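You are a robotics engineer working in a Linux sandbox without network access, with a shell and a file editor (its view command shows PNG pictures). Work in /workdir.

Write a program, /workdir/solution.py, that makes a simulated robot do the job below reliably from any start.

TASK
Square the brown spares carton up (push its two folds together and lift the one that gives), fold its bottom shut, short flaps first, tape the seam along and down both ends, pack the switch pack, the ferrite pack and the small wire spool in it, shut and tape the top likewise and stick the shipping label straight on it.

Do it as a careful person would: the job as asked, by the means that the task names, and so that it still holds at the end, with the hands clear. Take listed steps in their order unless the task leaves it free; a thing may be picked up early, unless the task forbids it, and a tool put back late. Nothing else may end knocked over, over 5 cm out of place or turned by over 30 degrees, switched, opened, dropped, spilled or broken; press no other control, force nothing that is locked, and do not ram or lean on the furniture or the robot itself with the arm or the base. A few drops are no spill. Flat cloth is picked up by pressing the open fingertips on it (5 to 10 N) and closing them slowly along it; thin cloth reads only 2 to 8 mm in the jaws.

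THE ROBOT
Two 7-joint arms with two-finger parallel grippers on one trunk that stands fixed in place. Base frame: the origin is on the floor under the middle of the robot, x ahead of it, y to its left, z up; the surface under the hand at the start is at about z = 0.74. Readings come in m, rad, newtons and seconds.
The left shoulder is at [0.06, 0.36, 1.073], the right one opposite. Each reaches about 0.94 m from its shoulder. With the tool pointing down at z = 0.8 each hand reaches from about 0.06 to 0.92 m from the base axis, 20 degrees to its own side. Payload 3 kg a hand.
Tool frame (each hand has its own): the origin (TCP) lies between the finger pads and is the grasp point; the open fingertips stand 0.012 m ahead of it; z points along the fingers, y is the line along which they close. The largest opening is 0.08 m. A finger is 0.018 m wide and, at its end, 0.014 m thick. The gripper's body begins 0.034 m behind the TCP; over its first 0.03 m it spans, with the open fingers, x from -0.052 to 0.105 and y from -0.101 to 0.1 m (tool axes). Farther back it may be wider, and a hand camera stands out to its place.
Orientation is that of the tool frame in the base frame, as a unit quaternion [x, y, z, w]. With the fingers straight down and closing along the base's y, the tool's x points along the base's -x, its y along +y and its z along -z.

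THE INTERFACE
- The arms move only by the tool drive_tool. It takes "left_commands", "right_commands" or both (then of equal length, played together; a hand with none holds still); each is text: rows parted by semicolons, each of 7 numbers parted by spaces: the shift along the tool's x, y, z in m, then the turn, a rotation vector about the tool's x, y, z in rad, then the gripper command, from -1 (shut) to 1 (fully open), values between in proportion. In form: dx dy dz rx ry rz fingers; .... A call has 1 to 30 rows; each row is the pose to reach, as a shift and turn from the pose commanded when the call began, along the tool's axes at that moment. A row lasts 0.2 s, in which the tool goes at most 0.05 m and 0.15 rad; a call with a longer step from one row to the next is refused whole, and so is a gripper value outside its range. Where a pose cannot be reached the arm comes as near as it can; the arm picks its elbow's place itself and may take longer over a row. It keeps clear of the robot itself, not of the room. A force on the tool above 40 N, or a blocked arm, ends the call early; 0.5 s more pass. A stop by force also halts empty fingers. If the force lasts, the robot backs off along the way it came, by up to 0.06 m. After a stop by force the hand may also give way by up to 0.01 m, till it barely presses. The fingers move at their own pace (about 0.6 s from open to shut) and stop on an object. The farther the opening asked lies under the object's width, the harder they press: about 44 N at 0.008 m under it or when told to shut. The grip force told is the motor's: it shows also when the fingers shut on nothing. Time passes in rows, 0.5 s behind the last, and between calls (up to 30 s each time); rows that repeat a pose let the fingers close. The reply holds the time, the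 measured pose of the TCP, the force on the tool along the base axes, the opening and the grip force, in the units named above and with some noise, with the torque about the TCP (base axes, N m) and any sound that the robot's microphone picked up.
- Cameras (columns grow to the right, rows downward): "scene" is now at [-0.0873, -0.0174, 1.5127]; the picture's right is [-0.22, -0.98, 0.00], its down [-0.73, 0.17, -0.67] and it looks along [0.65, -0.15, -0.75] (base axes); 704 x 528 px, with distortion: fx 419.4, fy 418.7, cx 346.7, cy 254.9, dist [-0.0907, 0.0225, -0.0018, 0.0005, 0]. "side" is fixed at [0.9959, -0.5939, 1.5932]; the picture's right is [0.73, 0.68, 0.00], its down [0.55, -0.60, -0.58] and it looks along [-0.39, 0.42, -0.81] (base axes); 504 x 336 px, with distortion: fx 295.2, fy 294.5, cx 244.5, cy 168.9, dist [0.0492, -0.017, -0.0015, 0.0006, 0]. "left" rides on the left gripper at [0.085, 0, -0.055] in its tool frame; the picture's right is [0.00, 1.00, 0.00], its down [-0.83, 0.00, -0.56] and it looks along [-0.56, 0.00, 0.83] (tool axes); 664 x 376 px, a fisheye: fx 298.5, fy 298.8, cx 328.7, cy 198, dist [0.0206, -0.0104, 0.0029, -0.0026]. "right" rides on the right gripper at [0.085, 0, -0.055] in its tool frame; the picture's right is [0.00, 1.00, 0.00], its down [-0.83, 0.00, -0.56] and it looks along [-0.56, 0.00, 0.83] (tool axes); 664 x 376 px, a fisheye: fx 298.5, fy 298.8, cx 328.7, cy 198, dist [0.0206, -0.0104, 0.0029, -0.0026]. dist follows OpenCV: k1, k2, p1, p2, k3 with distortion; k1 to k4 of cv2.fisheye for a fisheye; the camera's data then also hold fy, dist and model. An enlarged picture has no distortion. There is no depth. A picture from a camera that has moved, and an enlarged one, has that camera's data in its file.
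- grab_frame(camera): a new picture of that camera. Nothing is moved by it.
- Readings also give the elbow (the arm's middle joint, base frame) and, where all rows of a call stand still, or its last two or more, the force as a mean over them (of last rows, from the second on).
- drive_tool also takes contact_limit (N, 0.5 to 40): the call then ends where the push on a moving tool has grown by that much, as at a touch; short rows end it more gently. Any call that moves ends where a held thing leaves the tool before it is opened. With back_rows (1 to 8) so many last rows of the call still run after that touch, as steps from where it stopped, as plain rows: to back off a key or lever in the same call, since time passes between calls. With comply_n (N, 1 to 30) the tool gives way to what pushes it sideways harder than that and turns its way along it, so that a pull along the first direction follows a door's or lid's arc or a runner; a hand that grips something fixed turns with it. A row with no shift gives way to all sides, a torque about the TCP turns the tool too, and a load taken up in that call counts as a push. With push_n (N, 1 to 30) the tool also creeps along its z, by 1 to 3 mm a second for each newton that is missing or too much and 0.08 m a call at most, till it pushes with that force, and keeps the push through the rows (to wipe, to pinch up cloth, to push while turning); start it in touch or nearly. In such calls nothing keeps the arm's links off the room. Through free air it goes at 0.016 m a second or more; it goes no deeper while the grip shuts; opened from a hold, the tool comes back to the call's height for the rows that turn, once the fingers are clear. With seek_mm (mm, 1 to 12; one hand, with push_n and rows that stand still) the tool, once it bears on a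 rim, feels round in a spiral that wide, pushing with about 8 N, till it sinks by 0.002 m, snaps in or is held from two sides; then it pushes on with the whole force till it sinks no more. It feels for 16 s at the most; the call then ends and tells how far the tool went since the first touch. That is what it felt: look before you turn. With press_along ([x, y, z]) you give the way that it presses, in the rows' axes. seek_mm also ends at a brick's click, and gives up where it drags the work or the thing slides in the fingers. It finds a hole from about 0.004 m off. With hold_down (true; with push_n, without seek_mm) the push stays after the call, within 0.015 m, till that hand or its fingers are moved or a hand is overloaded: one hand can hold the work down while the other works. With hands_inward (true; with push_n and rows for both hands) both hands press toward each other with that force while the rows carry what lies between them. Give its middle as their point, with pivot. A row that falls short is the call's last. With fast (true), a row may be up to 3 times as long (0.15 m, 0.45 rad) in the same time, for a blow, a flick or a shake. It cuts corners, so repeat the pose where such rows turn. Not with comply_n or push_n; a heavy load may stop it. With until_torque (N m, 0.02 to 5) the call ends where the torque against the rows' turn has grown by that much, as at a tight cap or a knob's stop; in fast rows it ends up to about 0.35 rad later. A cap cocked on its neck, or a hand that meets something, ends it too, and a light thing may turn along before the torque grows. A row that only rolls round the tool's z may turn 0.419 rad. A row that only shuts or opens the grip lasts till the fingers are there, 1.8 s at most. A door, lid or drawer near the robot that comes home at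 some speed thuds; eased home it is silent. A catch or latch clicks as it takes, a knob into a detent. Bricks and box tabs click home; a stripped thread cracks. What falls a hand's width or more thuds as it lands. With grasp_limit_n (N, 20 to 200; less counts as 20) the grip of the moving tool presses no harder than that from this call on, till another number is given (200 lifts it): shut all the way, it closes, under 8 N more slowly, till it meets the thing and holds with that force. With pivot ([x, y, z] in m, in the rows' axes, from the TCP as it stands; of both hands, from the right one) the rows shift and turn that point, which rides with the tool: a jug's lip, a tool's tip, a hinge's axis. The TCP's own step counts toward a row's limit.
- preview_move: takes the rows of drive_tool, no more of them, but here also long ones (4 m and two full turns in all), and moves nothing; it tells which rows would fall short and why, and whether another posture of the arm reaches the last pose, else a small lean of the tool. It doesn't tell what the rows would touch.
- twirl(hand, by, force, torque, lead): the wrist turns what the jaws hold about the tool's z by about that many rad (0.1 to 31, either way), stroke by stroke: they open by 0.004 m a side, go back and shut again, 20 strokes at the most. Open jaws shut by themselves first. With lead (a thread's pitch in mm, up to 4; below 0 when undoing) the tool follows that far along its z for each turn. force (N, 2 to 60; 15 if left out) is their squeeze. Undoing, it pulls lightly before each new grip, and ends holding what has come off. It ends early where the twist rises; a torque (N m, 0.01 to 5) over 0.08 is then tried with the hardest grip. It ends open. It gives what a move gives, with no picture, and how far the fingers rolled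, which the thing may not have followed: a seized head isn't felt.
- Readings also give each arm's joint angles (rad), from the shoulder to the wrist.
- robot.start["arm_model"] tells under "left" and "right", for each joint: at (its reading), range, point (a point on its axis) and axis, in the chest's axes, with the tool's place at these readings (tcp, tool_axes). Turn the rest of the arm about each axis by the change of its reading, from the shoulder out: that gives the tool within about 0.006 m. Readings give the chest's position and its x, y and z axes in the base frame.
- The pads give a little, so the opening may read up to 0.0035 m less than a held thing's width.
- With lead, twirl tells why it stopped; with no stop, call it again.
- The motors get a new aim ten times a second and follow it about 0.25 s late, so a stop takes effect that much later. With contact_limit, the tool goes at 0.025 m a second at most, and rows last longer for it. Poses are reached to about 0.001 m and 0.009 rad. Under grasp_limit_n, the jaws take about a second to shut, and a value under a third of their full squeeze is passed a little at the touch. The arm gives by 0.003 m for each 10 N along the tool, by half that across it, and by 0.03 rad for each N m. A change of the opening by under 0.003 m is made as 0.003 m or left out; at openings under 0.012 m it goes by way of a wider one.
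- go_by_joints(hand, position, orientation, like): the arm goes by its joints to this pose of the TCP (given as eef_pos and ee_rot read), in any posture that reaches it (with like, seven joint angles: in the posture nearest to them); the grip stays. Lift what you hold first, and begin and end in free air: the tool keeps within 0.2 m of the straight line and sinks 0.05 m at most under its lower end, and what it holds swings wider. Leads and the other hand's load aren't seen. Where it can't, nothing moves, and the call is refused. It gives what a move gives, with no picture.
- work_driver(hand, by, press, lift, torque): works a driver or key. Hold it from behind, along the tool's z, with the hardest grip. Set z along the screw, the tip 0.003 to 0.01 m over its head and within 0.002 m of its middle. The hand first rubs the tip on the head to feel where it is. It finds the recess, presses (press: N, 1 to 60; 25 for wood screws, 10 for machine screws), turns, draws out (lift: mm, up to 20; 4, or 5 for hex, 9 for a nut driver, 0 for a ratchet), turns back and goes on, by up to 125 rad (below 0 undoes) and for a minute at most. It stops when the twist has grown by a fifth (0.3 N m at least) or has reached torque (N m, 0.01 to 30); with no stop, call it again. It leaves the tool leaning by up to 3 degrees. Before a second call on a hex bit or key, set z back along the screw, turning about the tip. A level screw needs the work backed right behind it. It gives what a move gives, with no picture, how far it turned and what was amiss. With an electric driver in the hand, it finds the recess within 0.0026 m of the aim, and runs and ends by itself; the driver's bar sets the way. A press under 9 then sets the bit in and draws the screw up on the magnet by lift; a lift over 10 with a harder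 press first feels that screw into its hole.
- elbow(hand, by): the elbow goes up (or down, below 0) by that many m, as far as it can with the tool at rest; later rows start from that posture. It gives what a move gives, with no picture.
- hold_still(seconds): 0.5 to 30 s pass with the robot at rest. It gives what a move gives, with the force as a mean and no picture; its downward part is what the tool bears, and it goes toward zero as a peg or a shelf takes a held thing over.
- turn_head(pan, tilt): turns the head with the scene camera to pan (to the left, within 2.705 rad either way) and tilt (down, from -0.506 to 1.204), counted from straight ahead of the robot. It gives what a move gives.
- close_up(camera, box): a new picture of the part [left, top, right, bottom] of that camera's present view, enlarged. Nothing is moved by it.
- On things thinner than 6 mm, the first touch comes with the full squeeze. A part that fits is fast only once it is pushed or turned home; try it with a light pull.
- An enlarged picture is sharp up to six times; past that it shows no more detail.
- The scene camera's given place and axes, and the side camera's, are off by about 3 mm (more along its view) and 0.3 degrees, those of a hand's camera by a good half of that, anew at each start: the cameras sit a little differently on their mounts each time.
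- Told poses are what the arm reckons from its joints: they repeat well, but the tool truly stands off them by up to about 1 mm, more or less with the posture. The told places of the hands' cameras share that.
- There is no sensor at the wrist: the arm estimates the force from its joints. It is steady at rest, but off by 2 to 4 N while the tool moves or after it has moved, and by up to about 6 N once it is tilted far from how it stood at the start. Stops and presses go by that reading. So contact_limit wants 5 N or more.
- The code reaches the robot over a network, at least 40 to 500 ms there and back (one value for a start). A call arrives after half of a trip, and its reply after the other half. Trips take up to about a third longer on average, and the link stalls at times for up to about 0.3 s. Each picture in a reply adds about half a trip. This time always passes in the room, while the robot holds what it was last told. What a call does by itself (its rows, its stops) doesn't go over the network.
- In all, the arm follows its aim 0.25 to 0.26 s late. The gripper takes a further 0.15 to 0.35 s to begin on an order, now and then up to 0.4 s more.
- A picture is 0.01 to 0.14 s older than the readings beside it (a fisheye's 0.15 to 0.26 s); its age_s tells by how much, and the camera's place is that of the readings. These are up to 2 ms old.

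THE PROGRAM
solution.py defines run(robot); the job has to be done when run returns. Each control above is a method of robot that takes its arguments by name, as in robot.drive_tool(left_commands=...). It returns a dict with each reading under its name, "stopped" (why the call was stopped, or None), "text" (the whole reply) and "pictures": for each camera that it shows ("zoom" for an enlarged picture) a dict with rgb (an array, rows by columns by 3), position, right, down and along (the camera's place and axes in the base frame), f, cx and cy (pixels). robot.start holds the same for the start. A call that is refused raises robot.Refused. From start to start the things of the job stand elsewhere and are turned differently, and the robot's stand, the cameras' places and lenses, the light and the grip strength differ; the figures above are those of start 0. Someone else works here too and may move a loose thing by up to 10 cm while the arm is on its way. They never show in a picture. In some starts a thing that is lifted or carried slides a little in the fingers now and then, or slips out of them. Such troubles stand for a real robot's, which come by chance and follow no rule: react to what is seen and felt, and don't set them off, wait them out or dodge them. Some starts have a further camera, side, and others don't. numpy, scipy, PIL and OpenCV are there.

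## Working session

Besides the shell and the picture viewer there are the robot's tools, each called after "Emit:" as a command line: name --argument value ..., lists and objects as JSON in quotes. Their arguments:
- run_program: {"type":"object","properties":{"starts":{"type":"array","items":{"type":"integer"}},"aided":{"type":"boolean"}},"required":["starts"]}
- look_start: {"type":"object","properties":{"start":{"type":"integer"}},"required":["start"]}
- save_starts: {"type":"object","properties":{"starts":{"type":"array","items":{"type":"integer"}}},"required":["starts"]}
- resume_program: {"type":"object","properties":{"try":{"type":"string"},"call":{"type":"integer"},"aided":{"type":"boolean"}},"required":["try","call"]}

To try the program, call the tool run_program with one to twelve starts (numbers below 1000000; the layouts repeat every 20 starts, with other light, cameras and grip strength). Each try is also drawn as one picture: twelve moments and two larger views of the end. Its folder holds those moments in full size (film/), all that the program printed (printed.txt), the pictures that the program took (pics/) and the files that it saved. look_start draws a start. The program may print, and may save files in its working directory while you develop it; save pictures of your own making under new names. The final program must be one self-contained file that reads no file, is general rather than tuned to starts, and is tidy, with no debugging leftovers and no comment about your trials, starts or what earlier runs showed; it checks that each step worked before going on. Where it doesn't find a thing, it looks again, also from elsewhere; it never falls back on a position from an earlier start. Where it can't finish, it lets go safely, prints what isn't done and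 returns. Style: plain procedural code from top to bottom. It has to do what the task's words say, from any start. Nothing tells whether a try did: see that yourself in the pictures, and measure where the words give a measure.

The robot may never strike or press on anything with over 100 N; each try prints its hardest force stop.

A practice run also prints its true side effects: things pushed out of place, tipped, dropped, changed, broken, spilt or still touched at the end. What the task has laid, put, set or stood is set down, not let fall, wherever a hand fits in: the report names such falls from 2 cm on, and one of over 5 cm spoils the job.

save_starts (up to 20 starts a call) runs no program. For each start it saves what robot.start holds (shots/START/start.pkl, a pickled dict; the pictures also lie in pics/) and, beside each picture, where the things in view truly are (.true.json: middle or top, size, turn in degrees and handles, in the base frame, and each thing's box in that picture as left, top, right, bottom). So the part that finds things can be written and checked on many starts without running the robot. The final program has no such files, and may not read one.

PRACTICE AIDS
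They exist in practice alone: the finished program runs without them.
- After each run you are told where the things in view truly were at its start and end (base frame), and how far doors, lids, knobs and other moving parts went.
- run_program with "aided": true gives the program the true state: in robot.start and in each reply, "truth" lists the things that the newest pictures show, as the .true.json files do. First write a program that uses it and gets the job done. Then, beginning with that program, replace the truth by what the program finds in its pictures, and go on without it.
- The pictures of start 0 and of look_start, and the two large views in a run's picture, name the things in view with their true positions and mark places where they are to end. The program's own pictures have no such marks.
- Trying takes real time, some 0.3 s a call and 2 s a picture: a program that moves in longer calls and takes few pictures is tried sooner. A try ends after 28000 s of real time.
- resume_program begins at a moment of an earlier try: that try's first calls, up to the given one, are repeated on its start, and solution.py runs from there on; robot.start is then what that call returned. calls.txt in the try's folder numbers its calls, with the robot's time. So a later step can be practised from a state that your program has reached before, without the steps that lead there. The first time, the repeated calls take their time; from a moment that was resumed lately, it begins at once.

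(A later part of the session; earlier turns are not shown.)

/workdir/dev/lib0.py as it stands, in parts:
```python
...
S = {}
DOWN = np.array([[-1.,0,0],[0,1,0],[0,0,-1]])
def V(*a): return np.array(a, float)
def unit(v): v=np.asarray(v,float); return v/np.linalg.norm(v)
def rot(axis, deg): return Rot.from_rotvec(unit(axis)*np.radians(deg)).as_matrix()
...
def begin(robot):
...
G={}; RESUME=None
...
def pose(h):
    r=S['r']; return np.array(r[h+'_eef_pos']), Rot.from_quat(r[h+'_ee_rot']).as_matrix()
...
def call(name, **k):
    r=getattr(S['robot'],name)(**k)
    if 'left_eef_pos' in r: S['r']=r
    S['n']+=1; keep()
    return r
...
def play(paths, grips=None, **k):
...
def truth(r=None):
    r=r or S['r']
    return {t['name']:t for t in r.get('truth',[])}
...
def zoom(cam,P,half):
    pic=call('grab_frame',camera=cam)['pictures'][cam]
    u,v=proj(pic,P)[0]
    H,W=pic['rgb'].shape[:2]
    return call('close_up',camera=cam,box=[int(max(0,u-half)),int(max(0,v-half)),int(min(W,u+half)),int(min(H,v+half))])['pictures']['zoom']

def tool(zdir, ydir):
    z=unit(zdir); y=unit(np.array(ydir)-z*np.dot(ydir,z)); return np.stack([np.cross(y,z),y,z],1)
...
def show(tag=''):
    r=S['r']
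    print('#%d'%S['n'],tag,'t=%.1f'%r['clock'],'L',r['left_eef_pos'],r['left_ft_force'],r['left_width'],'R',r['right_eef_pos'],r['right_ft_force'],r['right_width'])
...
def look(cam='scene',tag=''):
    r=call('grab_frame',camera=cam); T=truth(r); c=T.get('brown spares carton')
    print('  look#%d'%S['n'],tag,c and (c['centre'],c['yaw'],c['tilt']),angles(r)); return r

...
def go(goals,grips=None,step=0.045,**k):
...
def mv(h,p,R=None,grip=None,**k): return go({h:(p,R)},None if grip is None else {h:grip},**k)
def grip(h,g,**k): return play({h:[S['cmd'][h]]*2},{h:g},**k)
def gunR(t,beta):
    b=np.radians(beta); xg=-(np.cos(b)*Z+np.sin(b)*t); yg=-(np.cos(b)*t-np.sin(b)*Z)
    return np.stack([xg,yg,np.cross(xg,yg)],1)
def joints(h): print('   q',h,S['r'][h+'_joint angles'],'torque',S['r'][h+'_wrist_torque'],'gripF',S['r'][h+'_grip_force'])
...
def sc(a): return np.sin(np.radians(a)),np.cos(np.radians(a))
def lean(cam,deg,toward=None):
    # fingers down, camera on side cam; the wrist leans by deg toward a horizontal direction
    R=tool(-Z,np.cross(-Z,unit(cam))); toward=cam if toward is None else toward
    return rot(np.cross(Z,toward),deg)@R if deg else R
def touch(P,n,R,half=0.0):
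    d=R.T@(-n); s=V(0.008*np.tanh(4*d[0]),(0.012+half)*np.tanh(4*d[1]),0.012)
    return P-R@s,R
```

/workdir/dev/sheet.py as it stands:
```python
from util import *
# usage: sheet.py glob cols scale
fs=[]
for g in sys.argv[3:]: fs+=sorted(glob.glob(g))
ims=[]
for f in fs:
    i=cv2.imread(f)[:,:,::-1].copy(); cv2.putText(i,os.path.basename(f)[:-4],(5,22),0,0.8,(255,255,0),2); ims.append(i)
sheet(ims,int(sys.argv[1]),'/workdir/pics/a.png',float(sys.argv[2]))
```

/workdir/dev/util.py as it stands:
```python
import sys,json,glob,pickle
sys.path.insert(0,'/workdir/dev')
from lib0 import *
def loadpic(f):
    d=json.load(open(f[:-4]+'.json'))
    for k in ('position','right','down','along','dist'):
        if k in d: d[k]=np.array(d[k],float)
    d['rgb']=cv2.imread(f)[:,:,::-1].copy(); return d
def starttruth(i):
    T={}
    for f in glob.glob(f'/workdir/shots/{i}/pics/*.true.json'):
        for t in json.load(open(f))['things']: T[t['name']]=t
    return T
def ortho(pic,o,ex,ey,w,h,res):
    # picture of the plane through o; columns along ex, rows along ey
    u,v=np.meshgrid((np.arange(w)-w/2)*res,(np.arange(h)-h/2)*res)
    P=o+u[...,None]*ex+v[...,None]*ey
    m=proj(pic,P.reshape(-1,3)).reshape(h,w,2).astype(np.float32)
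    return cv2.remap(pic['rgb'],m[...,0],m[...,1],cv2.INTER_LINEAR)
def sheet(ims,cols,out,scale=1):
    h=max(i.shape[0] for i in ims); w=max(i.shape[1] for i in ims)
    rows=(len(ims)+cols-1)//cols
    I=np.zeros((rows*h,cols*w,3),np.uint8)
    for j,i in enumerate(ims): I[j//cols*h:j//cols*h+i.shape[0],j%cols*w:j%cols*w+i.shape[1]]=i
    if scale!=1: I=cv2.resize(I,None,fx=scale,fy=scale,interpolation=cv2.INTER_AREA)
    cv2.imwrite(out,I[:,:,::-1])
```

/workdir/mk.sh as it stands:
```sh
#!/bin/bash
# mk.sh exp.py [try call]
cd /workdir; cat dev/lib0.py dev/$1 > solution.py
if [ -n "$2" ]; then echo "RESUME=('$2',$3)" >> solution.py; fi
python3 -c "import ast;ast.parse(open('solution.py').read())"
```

```bash
cd /workdir; cat runs/028_start11/calls.txt | tail -20; cat runs/008_start11/printed.txt | head -20
```

```text
113 188.3 s close_up
114 190.5 s drive_tool
115 190.9 s grab_frame
116 192.7 s drive_tool
117 196.5 s drive_tool
118 198.8 s drive_tool
119 200.9 s drive_tool
120 202.7 s drive_tool
121 205.1 s drive_tool
122 207.6 s drive_tool
123 211.9 s drive_tool
124 213.9 s drive_tool
125 214.3 s grab_frame
126 214.9 s grab_frame
127 215.5 s grab_frame
128 216.2 s close_up
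129 216.8 s grab_frame
130 217.6 s close_up
131 218.3 s grab_frame
132 218.9 s close_up
    {'name': 'red tape gun', 'centre': [0.575, -0.608, 0.769], 'size': [0.307, 0.125, 0.058], 'yaw': -12.0, 'tilt': 0, 'foot_top_z': [0.74, 0.798], 'handles': [[0.48, -0.605, 0.769]]}
#4  t=9.2 L [0.5781, 0.1977, 1.056] [1.3, 0.1, 0.3] 0.0799 R [0.5298, -0.6161, 0.7695] [-0.7, -1.6, -0.6] 0.0522
#5  t=11.2 L [0.5782, 0.1977, 1.056] [1.4, 0.1, 0.3] 0.0799 R [0.5298, -0.6161, 0.7695] [-0.8, -1.5, -0.7] 0.0522
   q right [-0.232, 0.546, -0.23, 2.231, 0.305, 0.394, -0.501] torque [-0.18, -0.13, 0.02] gripF 0.0
#6  t=13.2 L [0.5782, 0.1977, 1.056] [1.4, 0.1, 0.3] 0.0799 R [0.5298, -0.616, 0.7695] [-1.0, -0.8, -0.6] 0.0218
   q right [-0.234, 0.546, -0.229, 2.231, 0.305, 0.393, -0.503] torque [-0.17, -0.35, 0.13] gripF 26.9
#8  t=17.4 L [0.5783, 0.1976, 1.056] [1.4, 0.2, 0.4] 0.0799 R [0.5296, -0.6161, 0.8191] [1.7, -1.7, -3.0] 0.0218
   q right [-0.192, 0.422, -0.284, 2.265, 0.243, 0.483, -0.457] torque [0.17, 0.51, 0.07] gripF 27.3
    {'name': 'red tape gun', 'centre': [0.575, -0.608, 0.818], 'size': [0.307, 0.125, 0.058], 'yaw': -12.0, 'tilt': 0, 'foot_top_z': [0.789, 0.848], 'handles': [[0.48, -0.605, 0.818]]}
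    {'name': 'red tape gun', 'centre': [0.575, -0.608, 1.019], 'size': [0.307, 0.125, 0.058], 'yaw': -12.0, 'tilt': 0, 'foot_top_z': [0.989, 1.048], 'handles': [[0.48, -0.605, 1.019]]}
#12  t=25.4 L [0.5783, 0.1978, 1.056] [1.1, 0.8, 0.1] 0.0799 R [0.566, -0.3204, 1.0252] [-1.3, 0.8, -1.2] 0.0218
   q right [-0.178, 0.3, -0.188, 2.192, 1.37, 1.789, 0.271] torque [-0.48, 0.17, -0.17] gripF 27.0
#13  t=27.4 L [0.5783, 0.1977, 1.056] [1.1, 0.8, 0.0] 0.0799 R [0.5659, -0.3206, 1.0251] [-1.3, 0.8, -1.2] 0.0218
   q right [-0.178, 0.302, -0.188, 2.192, 1.37, 1.789, 0.271] torque [-0.49, 0.16, -0.18] gripF 27.1
    {'name': 'red tape gun', 'centre': [0.597, -0.322, 0.991], 'size': [0.307, 0.125, 0.058], 'yaw': -4.0, 'tilt': 90, 'foot_top_z': [0.826, 1.157], 'handles': [[0.549, -0.319, 1.073]]}
   >> ['stopped in row 2 (left hand): the force on the too']
#17  t=35.8 L [0.5361, -0.0891, 0.7801] [1.4, -1.4, 1.6] 0.0 R [0.5653, -0.3211, 1.0257] [-0.3, 1.4, -2.5] 0.0218
   q left [0.215, 0.805, 0.546, 1.967, 0.492, 0.173, -1.541] torque [0.13, -0.11, 0.01] gripF 20.7
```

View /workdir/runs/028_start11/film.png

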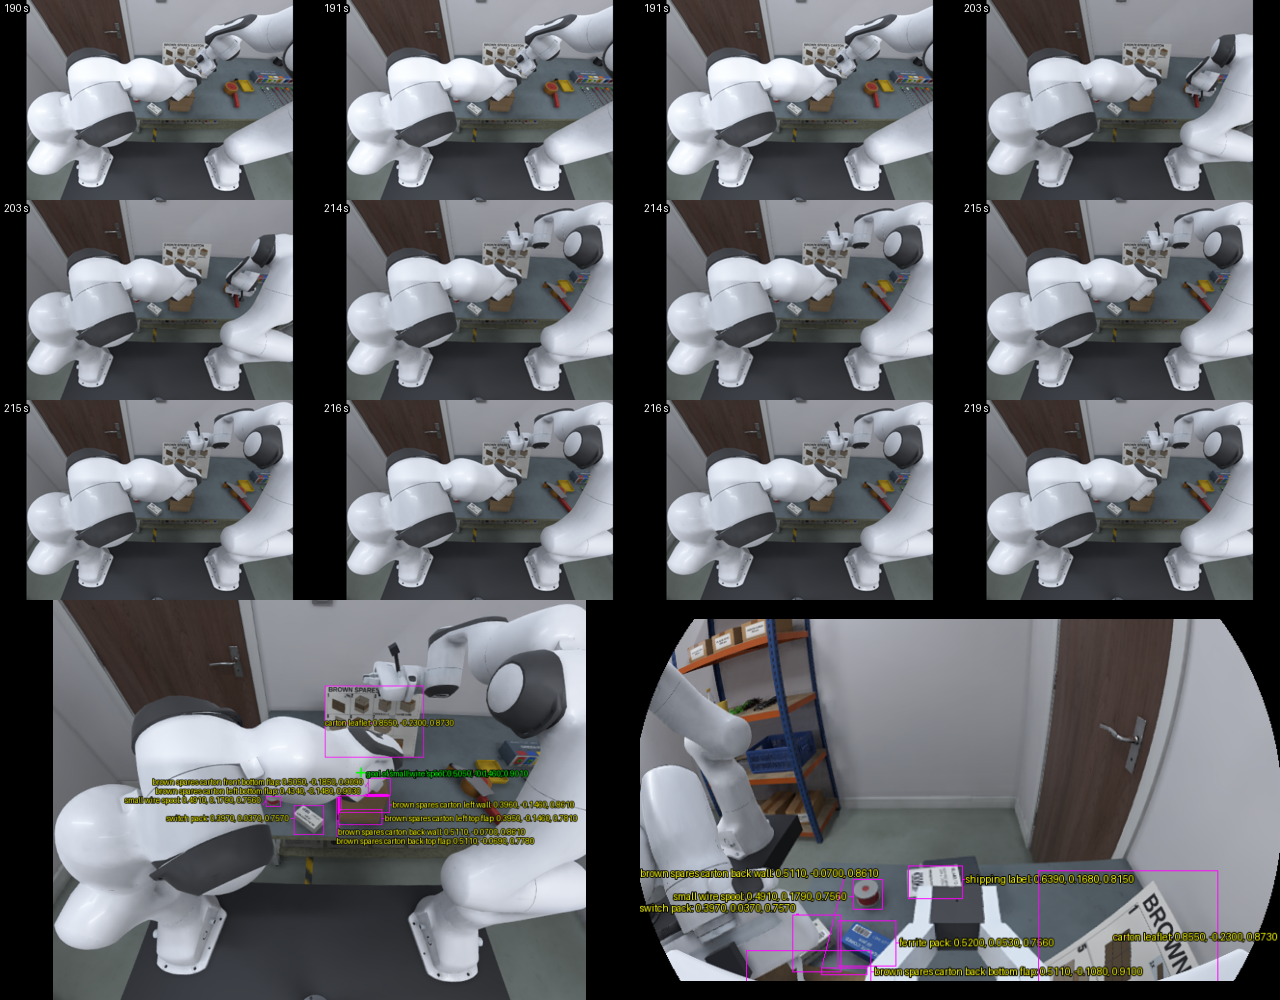

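```bash
cd /workdir
cat > dev/e18.py <<'E'
def run(robot):
    begin(robot)
    c=G['c']; W=lambda *p:c+V(*p)
    g=G['g']; Rg=rot(Z,g['yaw']); cg=V(*g['centre']); Rt,pt=G['Rt'],G['pt']
    def gun():
        r=call('close_up',camera='right',box=[200,60,460,376]); t=truth(r).get('red tape gun')
        print('   gun',t and (t['centre'],t['yaw'],t['tilt']),pose('right')[0],S['r']['right_width'],S['r']['right_wrist_torque'])
    gun()
    for z in (0.05,0.12,0.2,0.28):
        r=mv('right',cg+Rg@pt+z*Z,step=0.02); gun()
        if r['stopped']: return
    roller=V(0.1425,-0.051,-0.001)
    def gp(P,t,beta):
        R=gunR(t,beta); return P+R@(pt-roller),R@Rt
    r=mv('right',*gp(W(0.14,-0.1,0.22),-X,0)); gun()
    if r['stopped']: return
    mv('right',*gp(W(0.14,0,0.22),-X,0)); show(); joints('right'); gun()
    look(); zoom('side',W(0.1,0,0.2),90); zoom('left',W(0.1,0,0.2),130)
E
./mk.sh e18.py 028_start11 120
```

```text
(no output)
```

Emit:
resume_program --try "028_start11" --call 120 --aided true

```text
start 11: the program ran to its end; ended at 215 s after 9 calls; force stops 0; side effects: spares carton back bottom is still touched; spares carton front bottom is still touched; picture: runs/029_start11/film.png
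truly, at the start (base frame, m): brown spares carton middle [0.528, -0.166, 0.742], turned -94.0 degrees; switch pack middle [0.397, 0.037, 0.757], turned 50.0 degrees; brown spares carton inside top [0.489, -0.164, 0.818], turned -94.0 degrees; ferrite pack middle [0.52, 0.053, 0.756], turned 156.0 degrees; small wire spool middle [0.491, 0.179, 0.756], turned 55.0 degrees; shipping label middle [0.639, 0.168, 0.815], turned -82.0 degrees; label feeder middle [0.671, 0.173, 0.777], turned -82.0 degrees; brown spares carton back bottom flap middle [0.434, -0.31, 0.751], turned to 0.0 degrees (shut 90.0, open 0.0); brown spares carton front bottom flap middle [0.445, -0.16, 0.742], turned to 0.0 degrees (shut 90.0, open 0.0); brown spares carton left bottom flap middle [0.451, -0.126, 0.748], turned to 0.0 degrees (shut 90.0, open 0.0); brown spares carton back wall middle [0.517, -0.316, 0.751], turned to 178.0 degrees (shut 90.0, open 0.0); brown spares carton left wall middle [0.531, -0.131, 0.748], turned to 2.0 degrees (shut 90.0, open 0.0); brown spares carton right bottom flap middle [0.435, -0.345, 0.744], turned to -0.0 degrees (shut 90.0, open 0.0); brown spares carton right wall middle [0.515, -0.351, 0.744], turned to 2.0 degrees (shut 90.0, open 0.0); brown spares carton back top flap middle [0.601, -0.322, 0.751], turned to 0.0 degrees (shut 90.0, open 0.0); brown spares carton left top flap middle [0.611, -0.137, 0.748], turned to 0.0 degrees (shut 90.0, open 0.0)
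truly, at the end (base frame, m): brown spares carton middle [0.505, -0.223, 0.861], turned 0.0 degrees; switch pack middle [0.397, 0.037, 0.757], turned 50.0 degrees; brown spares carton inside top [0.505, -0.146, 0.901], turned 0.0 degrees; ferrite pack middle [0.52, 0.053, 0.756], turned 156.0 degrees; small wire spool middle [0.491, 0.179, 0.756], turned 55.0 degrees; shipping label middle [0.639, 0.168, 0.815], turned -82.0 degrees; brown spares carton left bottom flap middle [0.434, -0.148, 0.903], turned to 89.6 degrees (shut 90.0, open 0.0); brown spares carton back bottom flap middle [0.511, -0.107, 0.91], turned to 85.9 degrees (shut 90.0, open 0.0); brown spares carton front bottom flap middle [0.505, -0.185, 0.909], turned to 87.4 degrees (shut 90.0, open 0.0); brown spares carton back wall middle [0.511, -0.069, 0.861], turned to 92.6 degrees (shut 90.0, open 0.0); brown spares carton left wall middle [0.396, -0.146, 0.861], turned to 87.4 degrees (shut 90.0, open 0.0); brown spares carton right bottom flap middle [0.582, -0.145, 0.903], turned to 89.6 degrees (shut 90.0, open 0.0); brown spares carton right wall middle [0.62, -0.146, 0.861], turned to 87.4 degrees (shut 90.0, open 0.0); brown spares carton left top flap middle [0.395, -0.146, 0.781], turned to -1.3 degrees (shut 90.0, open 0.0); brown spares carton back top flap middle [0.511, -0.069, 0.778], turned to -0.3 degrees (shut 90.0, open 0.0); brown spares carton front top flap middle [0.505, -0.22, 0.778], turned to 4.2 degrees (shut 90.0, open 0.0)
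truly, parts that move: brown spares carton back bottom flap turns from 90 (shut) to 0 (open) degrees: 0 at the start, 0 to 90 on the way, 85.9 at the end; brown spares carton front bottom flap turns from 90 (shut) to 0 (open) degrees: 0 at the start, 0 to 90 on the way, 87.4 at the end; brown spares carton left bottom flap turns from 90 (shut) to 0 (open) degrees: 0 at the start, 0 to 89.7 on the way, 89.6 at the end; brown spares carton back wall turns from 90 (shut) to 0 (open) degrees: 178 at the start, 92.6 to 178 on the way, 92.6 at the end; brown spares carton left wall turns from 90 (shut) to 0 (open) degrees: 2 at the start, 2 to 87.4 on the way, 87.4 at the end; brown spares carton right bottom flap turns from 90 (shut) to 0 (open) degrees: -0 at the start, -0 to 89.7 on the way, 89.6 at the end; brown spares carton right wall turns from 90 (shut) to 0 (open) degrees: 2 at the start, 2 to 87.4 on the way, 87.4 at the end; brown spares carton back top flap turns from 90 (shut) to 0 (open) degrees: 0 at the start, -0.5 to 0 on the way, -0.3 at the end
   gun ([0.575, -0.607, 0.769], -12.0, 0) [ 0.5299 -0.6155  0.7688] 0.0218 [-0.29, 0.31, 0.1]
   gun ([0.575, -0.607, 0.819], -12.0, 0) [ 0.5298 -0.6153  0.8188] 0.0218 [-0.05, 0.43, -0.02]
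   gun ([0.576, -0.607, 0.889], -12.0, 0) [ 0.5307 -0.6155  0.8889] 0.0218 [-0.39, 0.29, -0.09]
   gun ([0.576, -0.607, 0.969], -12.0, 0) [ 0.5307 -0.6154  0.9689] 0.0218 [-0.13, 0.36, -0.14]
   >> ['stopped in row 4 (right hand): the held thing left the tool; the commanded pose is now the measured one']
   gun None [ 0.5308 -0.6153  1.0227] 0.0 [-0.25, 0.14, -0.06]
```

```bash
cd /workdir; cat > dev/e19.py <<'E'
def run(robot):
    begin(robot)
    call('hold_still',seconds=1)
    mv('right',V(0.5,-0.58,1.0),DOWN,1)
    call('grab_frame',camera='right')
    r=call('close_up',camera='right',box=[180,0,480,300]); print(truth(r).get('red tape gun'))
    zoom('scene',V(0.58,-0.6,0.77),70)
E
./mk.sh e19.py 029_start11 129
```

```text
(no output)
```

Emit:
resume_program --try "029_start11" --call 129 --aided true

```text
start 11: the program ran to its end; ended at 221 s after 6 calls; force stops 0; side effects: spares carton back bottom is still touched; spares carton front bottom is still touched; picture: runs/030_start11/film.png
truly, at the start (base frame, m): brown spares carton middle [0.528, -0.166, 0.742], turned -94.0 degrees; switch pack middle [0.397, 0.037, 0.757], turned 50.0 degrees; brown spares carton inside top [0.489, -0.164, 0.818], turned -94.0 degrees; ferrite pack middle [0.52, 0.053, 0.756], turned 156.0 degrees; small wire spool middle [0.491, 0.179, 0.756], turned 55.0 degrees; shipping label middle [0.639, 0.168, 0.815], turned -82.0 degrees; label feeder middle [0.671, 0.173, 0.777], turned -82.0 degrees; brown spares carton back bottom flap middle [0.434, -0.31, 0.751], turned to 0.0 degrees (shut 90.0, open 0.0); brown spares carton front bottom flap middle [0.445, -0.16, 0.742], turned to 0.0 degrees (shut 90.0, open 0.0); brown spares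 carton left bottom flap middle [0.451, -0.126, 0.748], turned to 0.0 degrees (shut 90.0, open 0.0); brown spares carton back wall middle [0.517, -0.316, 0.751], turned to 178.0 degrees (shut 90.0, open 0.0); brown spares carton left wall middle [0.531, -0.131, 0.748], turned to 2.0 degrees (shut 90.0, open 0.0); brown spares carton right bottom flap middle [0.435, -0.345, 0.744], turned to -0.0 degrees (shut 90.0, open 0.0); brown spares carton right wall middle [0.515, -0.351, 0.744], turned to 2.0 degrees (shut 90.0, open 0.0); brown spares carton back top flap middle [0.601, -0.322, 0.751], turned to 0.0 degrees (shut 90.0, open 0.0); brown spares carton left top flap middle [0.611, -0.137, 0.748], turned to 0.0 degrees (shut 90.0, open 0.0)
truly, at the end (base frame, m): brown spares carton middle [0.505, -0.223, 0.861], turned 0.0 degrees; switch pack middle [0.397, 0.037, 0.757], turned 50.0 degrees; ferrite pack middle [0.52, 0.053, 0.756], turned 156.0 degrees; small wire spool middle [0.491, 0.179, 0.756], turned 55.0 degrees; brown spares carton left bottom flap middle [0.434, -0.148, 0.903], turned to 89.7 degrees (shut 90.0, open 0.0); brown spares carton back bottom flap middle [0.511, -0.108, 0.907], turned to 90.0 degrees (shut 90.0, open 0.0); brown spares carton front bottom flap middle [0.505, -0.185, 0.907], turned to 90.0 degrees (shut 90.0, open 0.0); brown spares carton back wall middle [0.511, -0.07, 0.861], turned to 92.6 degrees (shut 90.0, open 0.0); brown spares carton left wall middle [0.396, -0.146, 0.861], turned to 87.4 degrees (shut 90.0, open 0.0); brown spares carton right bottom flap middle [0.582, -0.145, 0.903], turned to 89.7 degrees (shut 90.0, open 0.0); brown spares carton right wall middle [0.62, -0.146, 0.861], turned to 87.4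 degrees (shut 90.0, open 0.0); brown spares carton left top flap middle [0.395, -0.146, 0.781], turned to -1.3 degrees (shut 90.0, open 0.0); brown spares carton back top flap middle [0.511, -0.069, 0.778], turned to -0.5 degrees (shut 90.0, open 0.0); brown spares carton front top flap middle [0.505, -0.22, 0.778], turned to 4.4 degrees (shut 90.0, open 0.0); brown spares carton right top flap middle [0.619, -0.146, 0.781], turned to 1.0 degrees (shut 90.0, open 0.0); red tape gun middle [0.47, -0.685, 0.768], turned 44.0 degrees
truly, parts that move: brown spares carton back bottom flap turns from 90 (shut) to 0 (open) degrees: 0 at the start, 0 to 90 on the way, 90 at the end; brown spares carton front bottom flap turns from 90 (shut) to 0 (open) degrees: 0 at the start, 0 to 90 on the way, 90 at the end; brown spares carton left bottom flap turns from 90 (shut) to 0 (open) degrees: 0 at the start, 0 to 89.7 on the way, 89.7 at the end; brown spares carton back wall turns from 90 (shut) to 0 (open) degrees: 178 at the start, 92.6 to 178 on the way, 92.6 at the end; brown spares carton left wall turns from 90 (shut) to 0 (open) degrees: 2 at the start, 2 to 87.4 on the way, 87.4 at the end; brown spares carton right bottom flap turns from 90 (shut) to 0 (open) degrees: -0 at the start, -0 to 89.7 on the way, 89.7 at the end; brown spares carton right wall turns from 90 (shut) to 0 (open) degrees: 2 at the start, 2 to 87.4 on the way, 87.4 at the end; brown spares carton back top flap turns from 90 (shut) to 0 (open) degrees: 0 at the start, -0.5 to 0 on the way, -0.5 at the end
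   >> ['heard: thud']
   !! right off by 0.0264
{'name': 'red tape gun', 'centre': [0.471, -0.686, 0.768], 'size': [0.307, 0.125, 0.058], 'yaw': 44.0, 'tilt': 174, 'foot_top_z': [0.725, 0.81], 'handles': [[0.392, -0.738, 0.761]]}
```

```bash
cd /workdir/dev; python3 sheet.py 2 0.8 "../runs/030_start11/pics/*zoom.png"
```

```text
(no output)
```

View /workdir/pics/a.png

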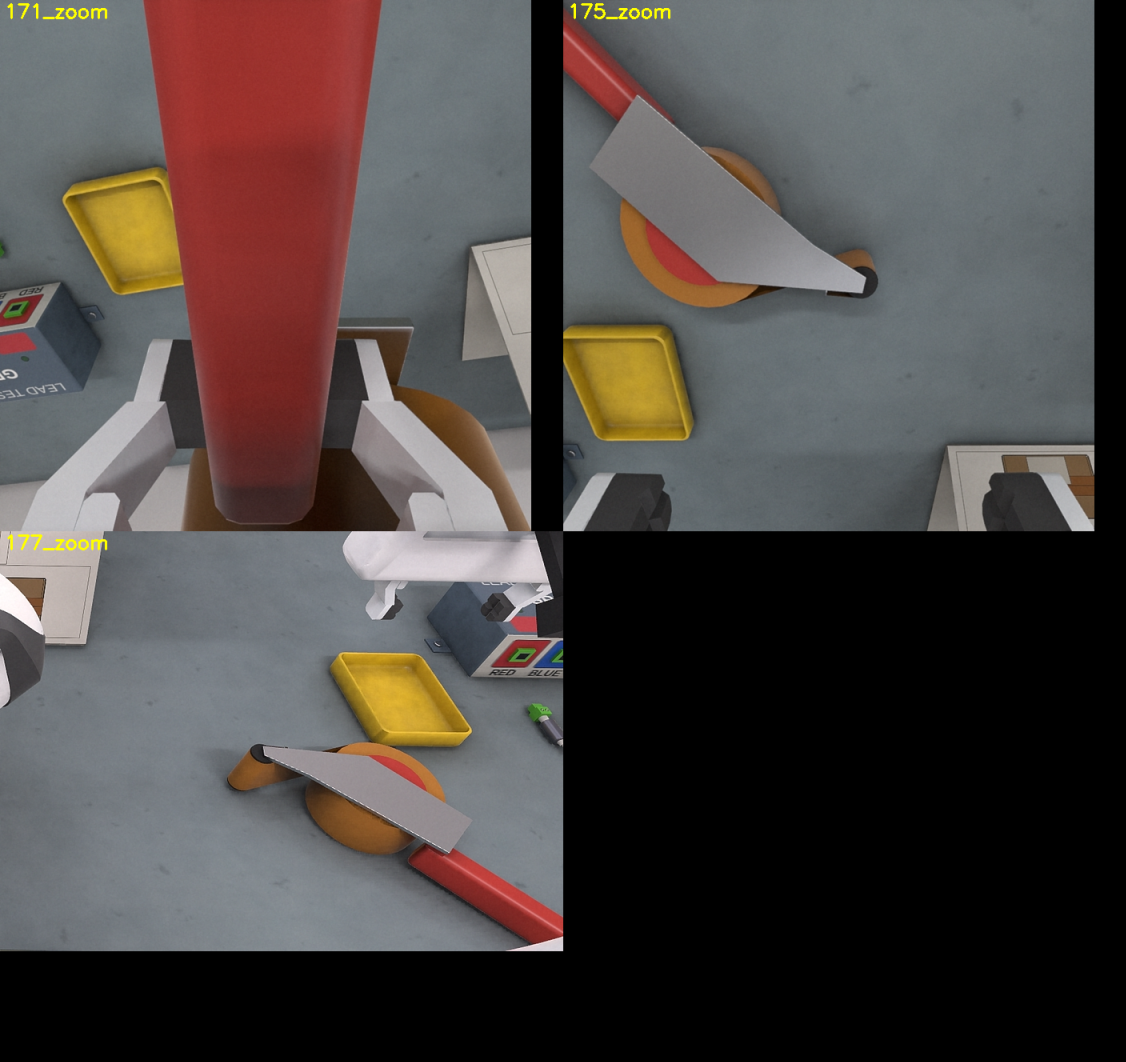

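```bash
cd /workdir
cut -c1-170 runs/012_start11/printed.txt | head -30; cut -c1-200 runs/013_start11/printed.txt | head -12; cut -c1-200 runs/020_start11/printed.txt | head -12; cat dev/e6.py
```

```text
#2  t=5.6 L [0.5367, -0.0382, 0.7527] [1.7, 0.3, 0.8] 0.0 R [0.5088, -0.446, 0.7532] [0.5, -1.5, 1.2] 0.0
#3  t=8.1 L [0.538, -0.0458, 0.7534] [0.9, 18.0, 4.5] 0.0 R [0.5096, -0.4317, 0.7536] [-0.5, -19.3, -1.9] 0.0
#4  t=15.1 L [0.5384, -0.0448, 0.7529] [1.7, 19.3, 4.2] 0.0 R [0.5114, -0.41, 0.8309] [-0.4, -17.0, 5.0] 0.0
  look#5  ([0.529, -0.164, 0.742], -94.0, 0) bt=0 bw=148 fb=0 ft=0 lb=0 lt=0 lw=32 rb=-0 rt=-0 rw=32
#6  t=16.9 L [0.5379, -0.0433, 0.753] [1.4, 9.9, 1.9] 0.0 R [0.5118, -0.4092, 0.8305] [-0.8, -14.6, 4.0] 0.0
#7 35 t=18.6 L [0.5379, -0.0429, 0.7529] [1.3, 10.7, 2.1] 0.0 R [0.5123, -0.4017, 0.8414] [-1.6, -11.4, 5.9] 0.0
  look#8  ([0.529, -0.162, 0.742], -94.0, 0) bt=0 bw=143 fb=0 ft=0 lb=0 lt=0 lw=37 rb=-0 rt=-0 rw=37
#9 40 t=21.0 L [0.5381, -0.0427, 0.7526] [1.4, 11.0, 1.8] 0.0 R [0.5128, -0.3924, 0.8521] [2.1, -9.9, 5.4] 0.0
  look#10  ([0.529, -0.162, 0.742], -94.0, 0) bt=0 bw=137 fb=0 ft=0 lb=0 lt=0 lw=43 rb=-0 rt=-0 rw=43
#11 45 t=23.4 L [0.5376, -0.0436, 0.7525] [1.3, 9.4, 1.0] 0.0 R [0.5134, -0.3831, 0.8614] [1.8, -9.1, 3.4] 0.0
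  look#12  ([0.529, -0.164, 0.742], -94.0, 0) bt=0 bw=131 fb=0 ft=0 lb=0 lt=0 lw=49 rb=-0 rt=-0 rw=49
#13 50 t=25.8 L [0.5383, -0.0445, 0.7548] [1.6, 11.6, 6.0] 0.0 R [0.5133, -0.3751, 0.8689] [-0.9, -12.6, 2.2] 0.0
  look#14  ([0.529, -0.165, 0.742], -94.0, 0) bb=0 bt=0 bw=126 ft=0 lb=0 lt=0 lw=54 rb=-0 rt=-0 rw=54
#15 55 t=28.3 L [0.539, -0.042, 0.7564] [-1.8, 18.1, 10.5] 0.0 R [0.5139, -0.3655, 0.8764] [0.5, -16.4, 0.9] 0.0
  look#16  ([0.529, -0.166, 0.742], -94.0, 0) bb=0 bt=0 bw=122 ft=0 lb=0 lt=0 lw=58 rb=-0 rt=-0 rw=58
#17 60 t=30.8 L [0.5405, -0.0402, 0.759] [-0.4, 22.6, 15.4] 0.0 R [0.5148, -0.3559, 0.8839] [1.0, -17.0, 3.3] 0.0
  look#18  ([0.53, -0.169, 0.742], -95.0, 0) bb=0 bt=0 bw=116 ft=0 lb=0 lt=0 lw=64 rb=-0 rt=-0 rw=64
#19 65 t=33.2 L [0.5421, -0.0383, 0.7609] [0.6, 27.7, 19.0] 0.0 R [0.5158, -0.3443, 0.8906] [-0.1, -20.7, 4.9] 0.0
  look#20  ([0.53, -0.174, 0.742], -95.0, 0) bb=0 bt=0 bw=109 ft=0 lb=0 lt=0 lw=71 rb=-0 rt=-0 rw=71
#21 70 t=35.6 L [0.54, -0.0423, 0.7563] [3.3, 15.8, 10.4] 0.0 R [0.5179, -0.3288, 0.8994] [0.4, -8.7, 11.2] 0.0
  look#22  ([0.528, -0.202, 0.742], -94.0, 0) bb=0 bt=0 bw=92 fb=0 lb=0 lt=0 lw=88 rb=-0 rt=-0 rw=88
#23 75 t=38.0 L [0.5379, -0.043, 0.7521] [1.6, 11.0, 2.7] 0.0 R [0.5177, -0.3175, 0.8982] [-0.8, -12.7, 2.2] 0.0
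  look#24  ([0.525, -0.222, 0.742], -94.0, 0) bb=0 bt=0 bw=80 ft=0 lb=0 lt=0 lw=100 rb=-0 rt=-0 rw=100
#27 65 t=42.1 L [0.5363, -0.0472, 0.7529] [1.5, 0.6, 0.6] 0.0 R [0.5161, -0.338, 0.8892] [2.0, -2.2, -0.7] 0.0
  look#28  ([0.525, -0.21, 0.742], -94.0, 0) bb=0 bt=0 bw=92 ft=0 lb=0 lt=0 lw=88 rb=-0 rt=-0 rw=88
#29 55 t=45.0 L [0.536, -0.0471, 0.7531] [1.4, 0.2, 0.6] 0.0 R [0.5147, -0.3617, 0.8839] [-2.2, -3.5, 17.9] 0.0
  look#30  ([0.525, -0.208, 0.742], -94.0, 0) bb=0 bt=0 bw=102 ft=0 lb=0 lt=0 lw=78 rb=-0 rt=-0 rw=78
#31 45 t=47.8 L [0.5363, -0.0471, 0.7532] [0.9, 1.8, 1.4] 0.0 R [0.5128, -0.3813, 0.8597] [1.3, -3.2, 2.5] 0.0
  look#32  ([0.527, -0.175, 0.742], -94.0, 0) bb=0 bt=0 bw=125 ft=0 lb=0 lt=0 lw=55 rb=-0 rt=-0 rw=55
#33 35 t=50.7 L [0.5363, -0.0473, 0.7529] [0.9, 0.4, 0.7] 0.0 R [0.5116, -0.3975, 0.8388] [0.4, 0.1, 0.3] 0.0
#25  t=40.2 L [0.5376, -0.0446, 0.7529] [2.8, 9.0, 2.7] 0.0 R [0.5172, -0.3205, 0.8981] [0.9, -6.8, 1.2] 0.0
  look#26  ([0.525, -0.222, 0.742], -94.0, 0) bb=0 bt=0 bw=80 ft=0 lb=0 lt=0 lw=100 rb=-0 rt=-0 rw=100
#27  t=42.4 L [0.5368, -0.0462, 0.7534] [2.8, 5.5, 1.8] 0.0 R [0.5168, -0.3243, 0.8982] [0.2, -4.6, -1.8] 0.0
  look#28  ([0.524, -0.224, 0.742], -94.0, 0) bb=0 bt=0 bw=81 ft=0 lb=0 lt=0 lw=99 rb=-0 rt=-0 rw=99
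#29  t=44.6 L [0.5365, -0.047, 0.7527] [0.3, 2.3, 0.9] 0.0 R [0.5164, -0.334, 0.8983] [0.2, -0.6, -0.9] 0.0
  look#30  ([0.525, -0.212, 0.742], -94.0, 0) bb=0 bt=0 bw=90 ft=0 lb=0 lt=0 lw=90 rb=-0 rt=-0 rw=90
#31  t=46.9 L [0.5364, -0.0472, 0.7529] [0.4, 1.7, 0.4] 0.0 R [0.5155, -0.3437, 0.898] [1.8, -1.2, -1.4] 0.0
  look#32  ([0.525, -0.207, 0.742], -94.0, 0) bb=0 bt=0 bw=96 ft=0 lb=0 lt=0 lw=84 rb=-0 rt=-0 rw=84
#33  t=49.5 L [0.5363, -0.0473, 0.7528] [0.2, 1.3, 0.5] 0.0 R [0.5137, -0.3733, 0.8979] [3.4, 0.0, -1.3] 0.0
  look#34  ([0.526, -0.194, 0.742], -94.0, 0) bb=0 bt=0 bw=134 fb=0 lb=0 lt=0 lw=46 rb=-0 rt=-0 rw=46
#35  t=52.4 L [0.5364, -0.0475, 0.9532] [-0.2, 0.3, -0.7] 0.0 R [0.5137, -0.3732, 0.8978] [2.9, 0.2, -2.5] 0.0
  look#36  ([0.526, -0.194, 0.742], -94.0, 0) bb=0 bt=0 bw=134 ft=0 lb=0 lt=0 lw=46 rb=-0 rt=-0 rw=46
  look#37  ([0.526, -0.194, 0.742], -94.0, 0) bb=0 bt=0 bw=134 fb=0 lb=0 lt=0 lw=46 rb=-0 rt=-0 rw=46
   q left [1.127, 0.661, -0.056, 1.815, -1.993, 0.518, 1.093] torque [-0.11, -0.08, 0.02] gripF 0.1
#42  t=65.0 L [0.4388, -0.2508, 0.9328] [1.5, -0.7, 0.1] 0.0033 R [0.5134, -0.5235, 1.0477] [0.3, -0.7, -1.8] 0.0
  look#43  ([0.49, -0.168, 0.802], -94.0, 31) bb=-3 bt=0 bw=147 fb=0 lb=0 lt=-1 lw=33 rb=-0 rt=1 rw=33
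#44  t=68.5 L [0.5504, -0.1002, 1.0398] [1.0, 0.3, -1.1] 0.0033 R [0.5136, -0.5234, 1.0476] [0.1, -0.6, -1.9] 0.0
  look#45  ([0.437, -0.039, 0.928], -90.0, 88) bb=-2 bt=0 bw=132 fb=0 lb=0 lt=-1 lw=48 rb=-0 rt=1 rw=48
#47  t=74.2 L [0.5504, -0.0976, 1.0367] [2.6, 5.0, -5.9] 0.0033 R [0.5266, -0.1562, 1.039] [0.0, -5.2, 6.1] 0.0
#48  t=79.4 L [0.5489, -0.1017, 1.0401] [1.0, -4.2, -0.7] 0.0033 R [0.4815, -0.3123, 1.0356] [1.4, 5.2, 1.5] 0.0
  look#49  ([0.428, -0.223, 0.916], -90.0, 84) bb=-6 bt=0 bw=56 fb=0 lb=0 lt=-1 lw=124 rb=-24 rt=1 rw=124
  look#51  ([0.404, -0.103, 0.921], -90.0, 86) bb=-4 bt=0 bw=104 fb=0 lb=0 lt=-1 lw=76 rb=-10 rt=1 rw=76
#56  t=95.7 L [0.4601, -0.0735, 0.97] [1.5, 0.1, 1.9] 0.0033 R [0.4998, -0.35, 1.1199] [0.4, 0.7, 0.4] 0.0
  look#57  ([0.448, -0.218, 0.862], 0.0, 90) bb=-0 bt=0 bw=110 fb=0 lb=0 lt=-1 lw=70 rb=-10 rt=1 rw=70
def run(robot):
    begin(robot)
    B,o=G['B'],G['o']
    W=lambda *p:o+B@V(*p)
    for d in (0.005,0.005,0.01,0.01,0.03):
        mv('right',S['cmd']['right'][0]+B@V(0,-d,0),step=0.01); show(); look()
    mv('left',S['cmd']['left'][0]+B@V(0,0,0.2)); show(); look()
    call('hold_still',seconds=10); look()
    # flap stiffness: press the back bottom flap down
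    T=truth(look()); f=T['brown spares carton back bottom flap']; print(f)
    c=V(*f['centre'])
    mv('right',S['cmd']['right'][0]+V(0,0,0.1))
    pv=V(*f['pivot'])
    mv('right',pv+B@V(-0.06,0,0.04),B@DOWN)
    for z in (0.016,0.010,0.0,-0.01,-0.02,-0.03):
        mv('right',pv+B@V(-0.06,0,z),step=0.01); call('hold_still',seconds=0.5); show(z); look()
    mv('right',pv+B@V(-0.06,0,0.04),step=0.02); look()
```

```bash
cd /workdir; cat > dev/steps.py <<'E'
H=0.0767; L=0.1117; HANDS=('left','right')
def up(p,d): return p[0]+d*Z,p[1]
def back(p,d): return p[0]-d*p[1][:,2],p[1]
def cmd(h): return S['cmd'][h]
def W(*p): return G['c']+G['B']@V(*p)
def placed(p): return W(*p[0]),G['B']@p[1]
def grips(gl,gr): return play({h:[cmd(h)]*2 for h in HANDS},{'left':gl,'right':gr})
def sync():
    for h in HANDS: S['cmd'][h]=pose(h)
def flap(out,a,r,along=0.0):
    s,c=sc(a); short=abs(out[0])>0.5
    hinge=(G['rim']-0.004*short)*Z+out*(L if short else H)+along*(Y if short else X)
    n=c*out+s*Z
    return hinge+r*(c*Z-s*out)+0.00175*n,n
def tip(P,n,R):
    d=R.T@(-n); return P-R@V(0.008*np.tanh(4*d[0]),0,0.012),R

def open_up():
    RL=lean(Y,0); RR=lean(-Y,0); z=0.0128
    go({'left':placed(((0,0.128,0.08),RL)),'right':placed(((0,-0.28,0.08),RR))},{'left':-1,'right':-1})
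    go({'left':(W(0,0.128,z),None),'right':(W(0,-0.28,z),None)},step=0.015)
    go({'left':(W(0,0.113,z),None),'right':(W(0,-0.259,z),None)},step=0.004); show('clamp')
    def at(t):
        s,c=sc(t); d=np.interp(t,[0,15,30],[0,0.002,0.006])+max(0,0.045-0.062*c/max(s,0.1))
        return placed(((0,0.113+d,z+np.interp(t,[45,60],[0,0.002])),RL)),placed(((0,-0.109-0.15*c,z+0.15*s-np.interp(t,[20,60],[0,0.006])),RR))
    for A in (np.arange(1.5,31,1.5),range(33,61,3),range(63,94,3),range(88,54,-5)):
        play({'left':[at(t)[0] for t in A],'right':[at(t)[1] for t in A]}); show(A[-1]); look()
    mv('right',cmd('right')[0]+G['B']@V(0,-0.05,0),step=0.02)
    go({'left':up(cmd('left'),0.2),'right':up(cmd('right'),0.15)})

def stand_up(c,yaw):
    B=G['B']; T=truth(look()); f=T['brown spares carton back bottom flap']; th=T['brown spares carton left wall']['now']
    B=rot(Z,T['brown spares carton']['yaw']+90)
    off=0.085; P=V(*f['pivot'])+B@V(-0.057,off,0)
    RV=lean(Y,30); Rp=lambda a:B@rot(Y,a-90)@RV
    mv('right',V(0.45,-0.5,1.05))
    mv('left',P+B@V(-0.05,0.03,0.10),Rp(50),0.3)
    mv('left',P+B@V(-0.05,0.0,0.005),Rp(35)); joints('left')
    mv('left',P,step=0.02)
    mv('left',P+V(0.02,0,0.08),grip=-1,step=0.012); show(); look()
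    mv('left',P+V(0.07,0.03,0.20),B@RV,step=0.03); show(); look()
    G.update(c=c,B=rot(Z,yaw),rim=0.167,th=th)
    s,k=sc(th); at=lambda z:placed(((H*k-off,H*s,z),lean(-X,30)))
    mv('left',*at(0.29),step=0.03); mv('left',*at(0.245),step=0.02); mv('left',*at(0.21),contact_limit=5); show(); look()
    G['r']=pose('left')[0][2]-0.74-0.167; print('pinch radius',G['r']); joints('left')

def square():
    th=G['th']; r=G['r']; off=0.085
    R={1:lean(-X,30),-1:lean(X,15)}
    def fl(side,a,t):
        s,c=sc(a); st,ct=sc(t); q=r if side>0 else 0.056
        return placed(((side*(H*ct-off),side*(H*st+q*s),0.167+q*c),rot(X,-side*a)@R[side]))
    mv('right',W(0.05,-0.2,0.33),G['B']@lean(-Y,0),0.6)
    mv('right',*up(fl(-1,0,th),0.06)); mv('right',*fl(-1,0,th),step=0.02); joints('right')
    grip('right',-1); show(); look()
    def seq(Ls):
        go({'left':[fl(1,*a) for a in Ls],'right':[fl(-1,*a) for a in Ls]},step=0.012); show(Ls[-1]); look()
    seq([(a,th+a*0.4) for a in range(10,41,10)]+[(40,t) for t in range(75,138,10)]+[(40,137)])
    seq([(40,t) for t in range(130,89,-10)]+[(a,90) for a in range(50,81,10)]+[(a,90) for a in (70,60,50,44)])
    grips(-0.3,-0.3)
    go({h:[back(cmd(h),0.05),up(back(cmd(h),0.05),0.06)] for h in HANDS}); look()

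def close_flaps():
    B=G['B']; rim=G['rim']
    n=unit(V(-1,1,0)); RL=lean(n,35); RR=lean(-n,8)
    r=lambda a:np.interp(a,[0,80],[0.062,0.052])
    tl=lambda a:placed(touch(*flap(-X,a,r(a)),RL)); trr=lambda a:placed(touch(*flap(X,a,r(a)),RR))
    go({'left':up(tl(-15),0.06),'right':up(trr(-15),0.06)},{'left':-1,'right':-1})
    go({'left':tl(-15),'right':trr(-15)},step=0.02)
    A=list(range(-10,91,5))+[90]
    play({'left':[tl(a) for a in A],'right':[trr(a) for a in A]}); show('short'); look()
    go({'left':[tl(a) for a in (75,55,35)],'right':[trr(a) for a in (75,55,35)]},step=0.015); look()
    RL=lean(Y,40); RR=lean(-Y,35)
    go({'left':[up(tl(35),0.05),placed(((-0.05,0.2,rim+0.13),RL))],'right':up(trr(35),0.05)},{'left':1})
    RA=lean(-Y,21,-X); hold=lambda h:placed((V(0.068,-0.042,rim-0.002+h)-RA@V(0,-0.03,0.012),RA))
    mv('right',*hold(0.08),0.5); mv('right',*hold(0.02),step=0.015); mv('right',*hold(-0.003),step=0.01); show('hold'); look()
    tl=lambda a:placed(tip(*flap(Y,a,np.interp(a,[-50,45,90],[0.066,0.056,0.03]),-0.04),RL))
    p=tl(-55)[0]; go({'left':[(p+B@V(0,0.04,0.01),None),(p+B@V(0,0.02,0),None)]},step=0.025); joints('left')
    play({'left':[tl(a) for a in range(-55,86,5)]}); show('left flap')
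    mv('left',tl(85)[0]-0.007*Z,step=0.004); show(); look()
    sync(); mv('right',*hold(0.09))
    trr=lambda a:placed(tip(*flap(-Y,a,np.interp(a,[-50,45,90],[0.066,0.056,0.04]),0.04),RR))
    p=trr(-55)[0]; go({'right':[placed(((0.04,-0.17,rim+0.12),RR)),(p+B@V(0,-0.04,0.02),B@RR),(p+B@V(0,-0.02,0),B@RR)]},{'right':0},step=0.03)
    play({'right':[trr(a) for a in range(-55,86,5)]}); mv('right',trr(85)[0]-0.007*Z,step=0.004); show('right flap'); look()
    p,R=placed(tip(V(-0.04,0.047,rim+0.002),Z,RL)); F=W(0.007,0.047,rim)
    def swing(d,lift):
        Q=rot(Z,d); return F+Q@(p-F)+lift*Z,Q@R
    sync(); play({'left':[swing(d,0.0) for d in range(0,43,6)]+[swing(42,-0.003)]}); show('both')
    mv('right',cmd('right')[0]+B@V(0,-0.05,0.10)); show(); look()

PT=V(-0.042,-0.017,0); RT=tool(-Z,Y); ROLLER=V(0.1425,-0.051,-0.001)
def gunpose(P,beta):
    R=gunR(-X,beta); return placed((P+R@(PT-ROLLER),R@RT))
def gun_truth():
    call('grab_frame',camera='right'); t=truth(call('close_up',camera='right',box=[180,0,480,376])).get('red tape gun')
    print('   gun',t and (t['centre'],t['yaw'],t['tilt'])); return t
def fetch_gun(near):
    mv('right',near+V(-0.1,0,0.24),DOWN,0.3)
    g=gun_truth(); Rg=rot(Z,g['yaw']); P=V(*g['centre'])+Rg@PT; G['gun']=(P,Rg@RT)
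    mv('right',P+0.08*Z,Rg@RT); mv('right',P,step=0.02); grip('right',-1); show()
    for p in [(P+0.05*Z,None),(P+0.2*Z,None),gunpose(V(0.14,-0.1,G['rim']+0.05),0),gunpose(V(0.14,0,G['rim']+0.05),0)]:
        if mv('right',*p,step=0.03)['stopped']: return False
    show(); joints('right'); gun_truth(); return True
E
cat > mk.sh <<'E'
#!/bin/bash
# mk.sh exp.py [try call]
cd /workdir; cat dev/lib0.py dev/steps.py dev/$1 > solution.py
if [ -n "$2" ]; then echo "RESUME=('$2',$3)" >> solution.py; fi
python3 -c "import ast;ast.parse(open('solution.py').read())"
E
cat > dev/e20.py <<'E'
def run(robot):
    begin(robot)
    c=truth(robot.start)['brown spares carton']; o=V(*c['centre'][:2],0.74)
    G.update(c=o,B=rot(Z,c['yaw']+90))
    open_up()
    stand_up(V(max(0.46,o[0]-0.04),o[1]-0.05,0.74),0)
    square()
    close_flaps()
    fetch_gun(o+V(0.04,-0.4,0))
E
./mk.sh e20.py
```

```text
(no output)
```

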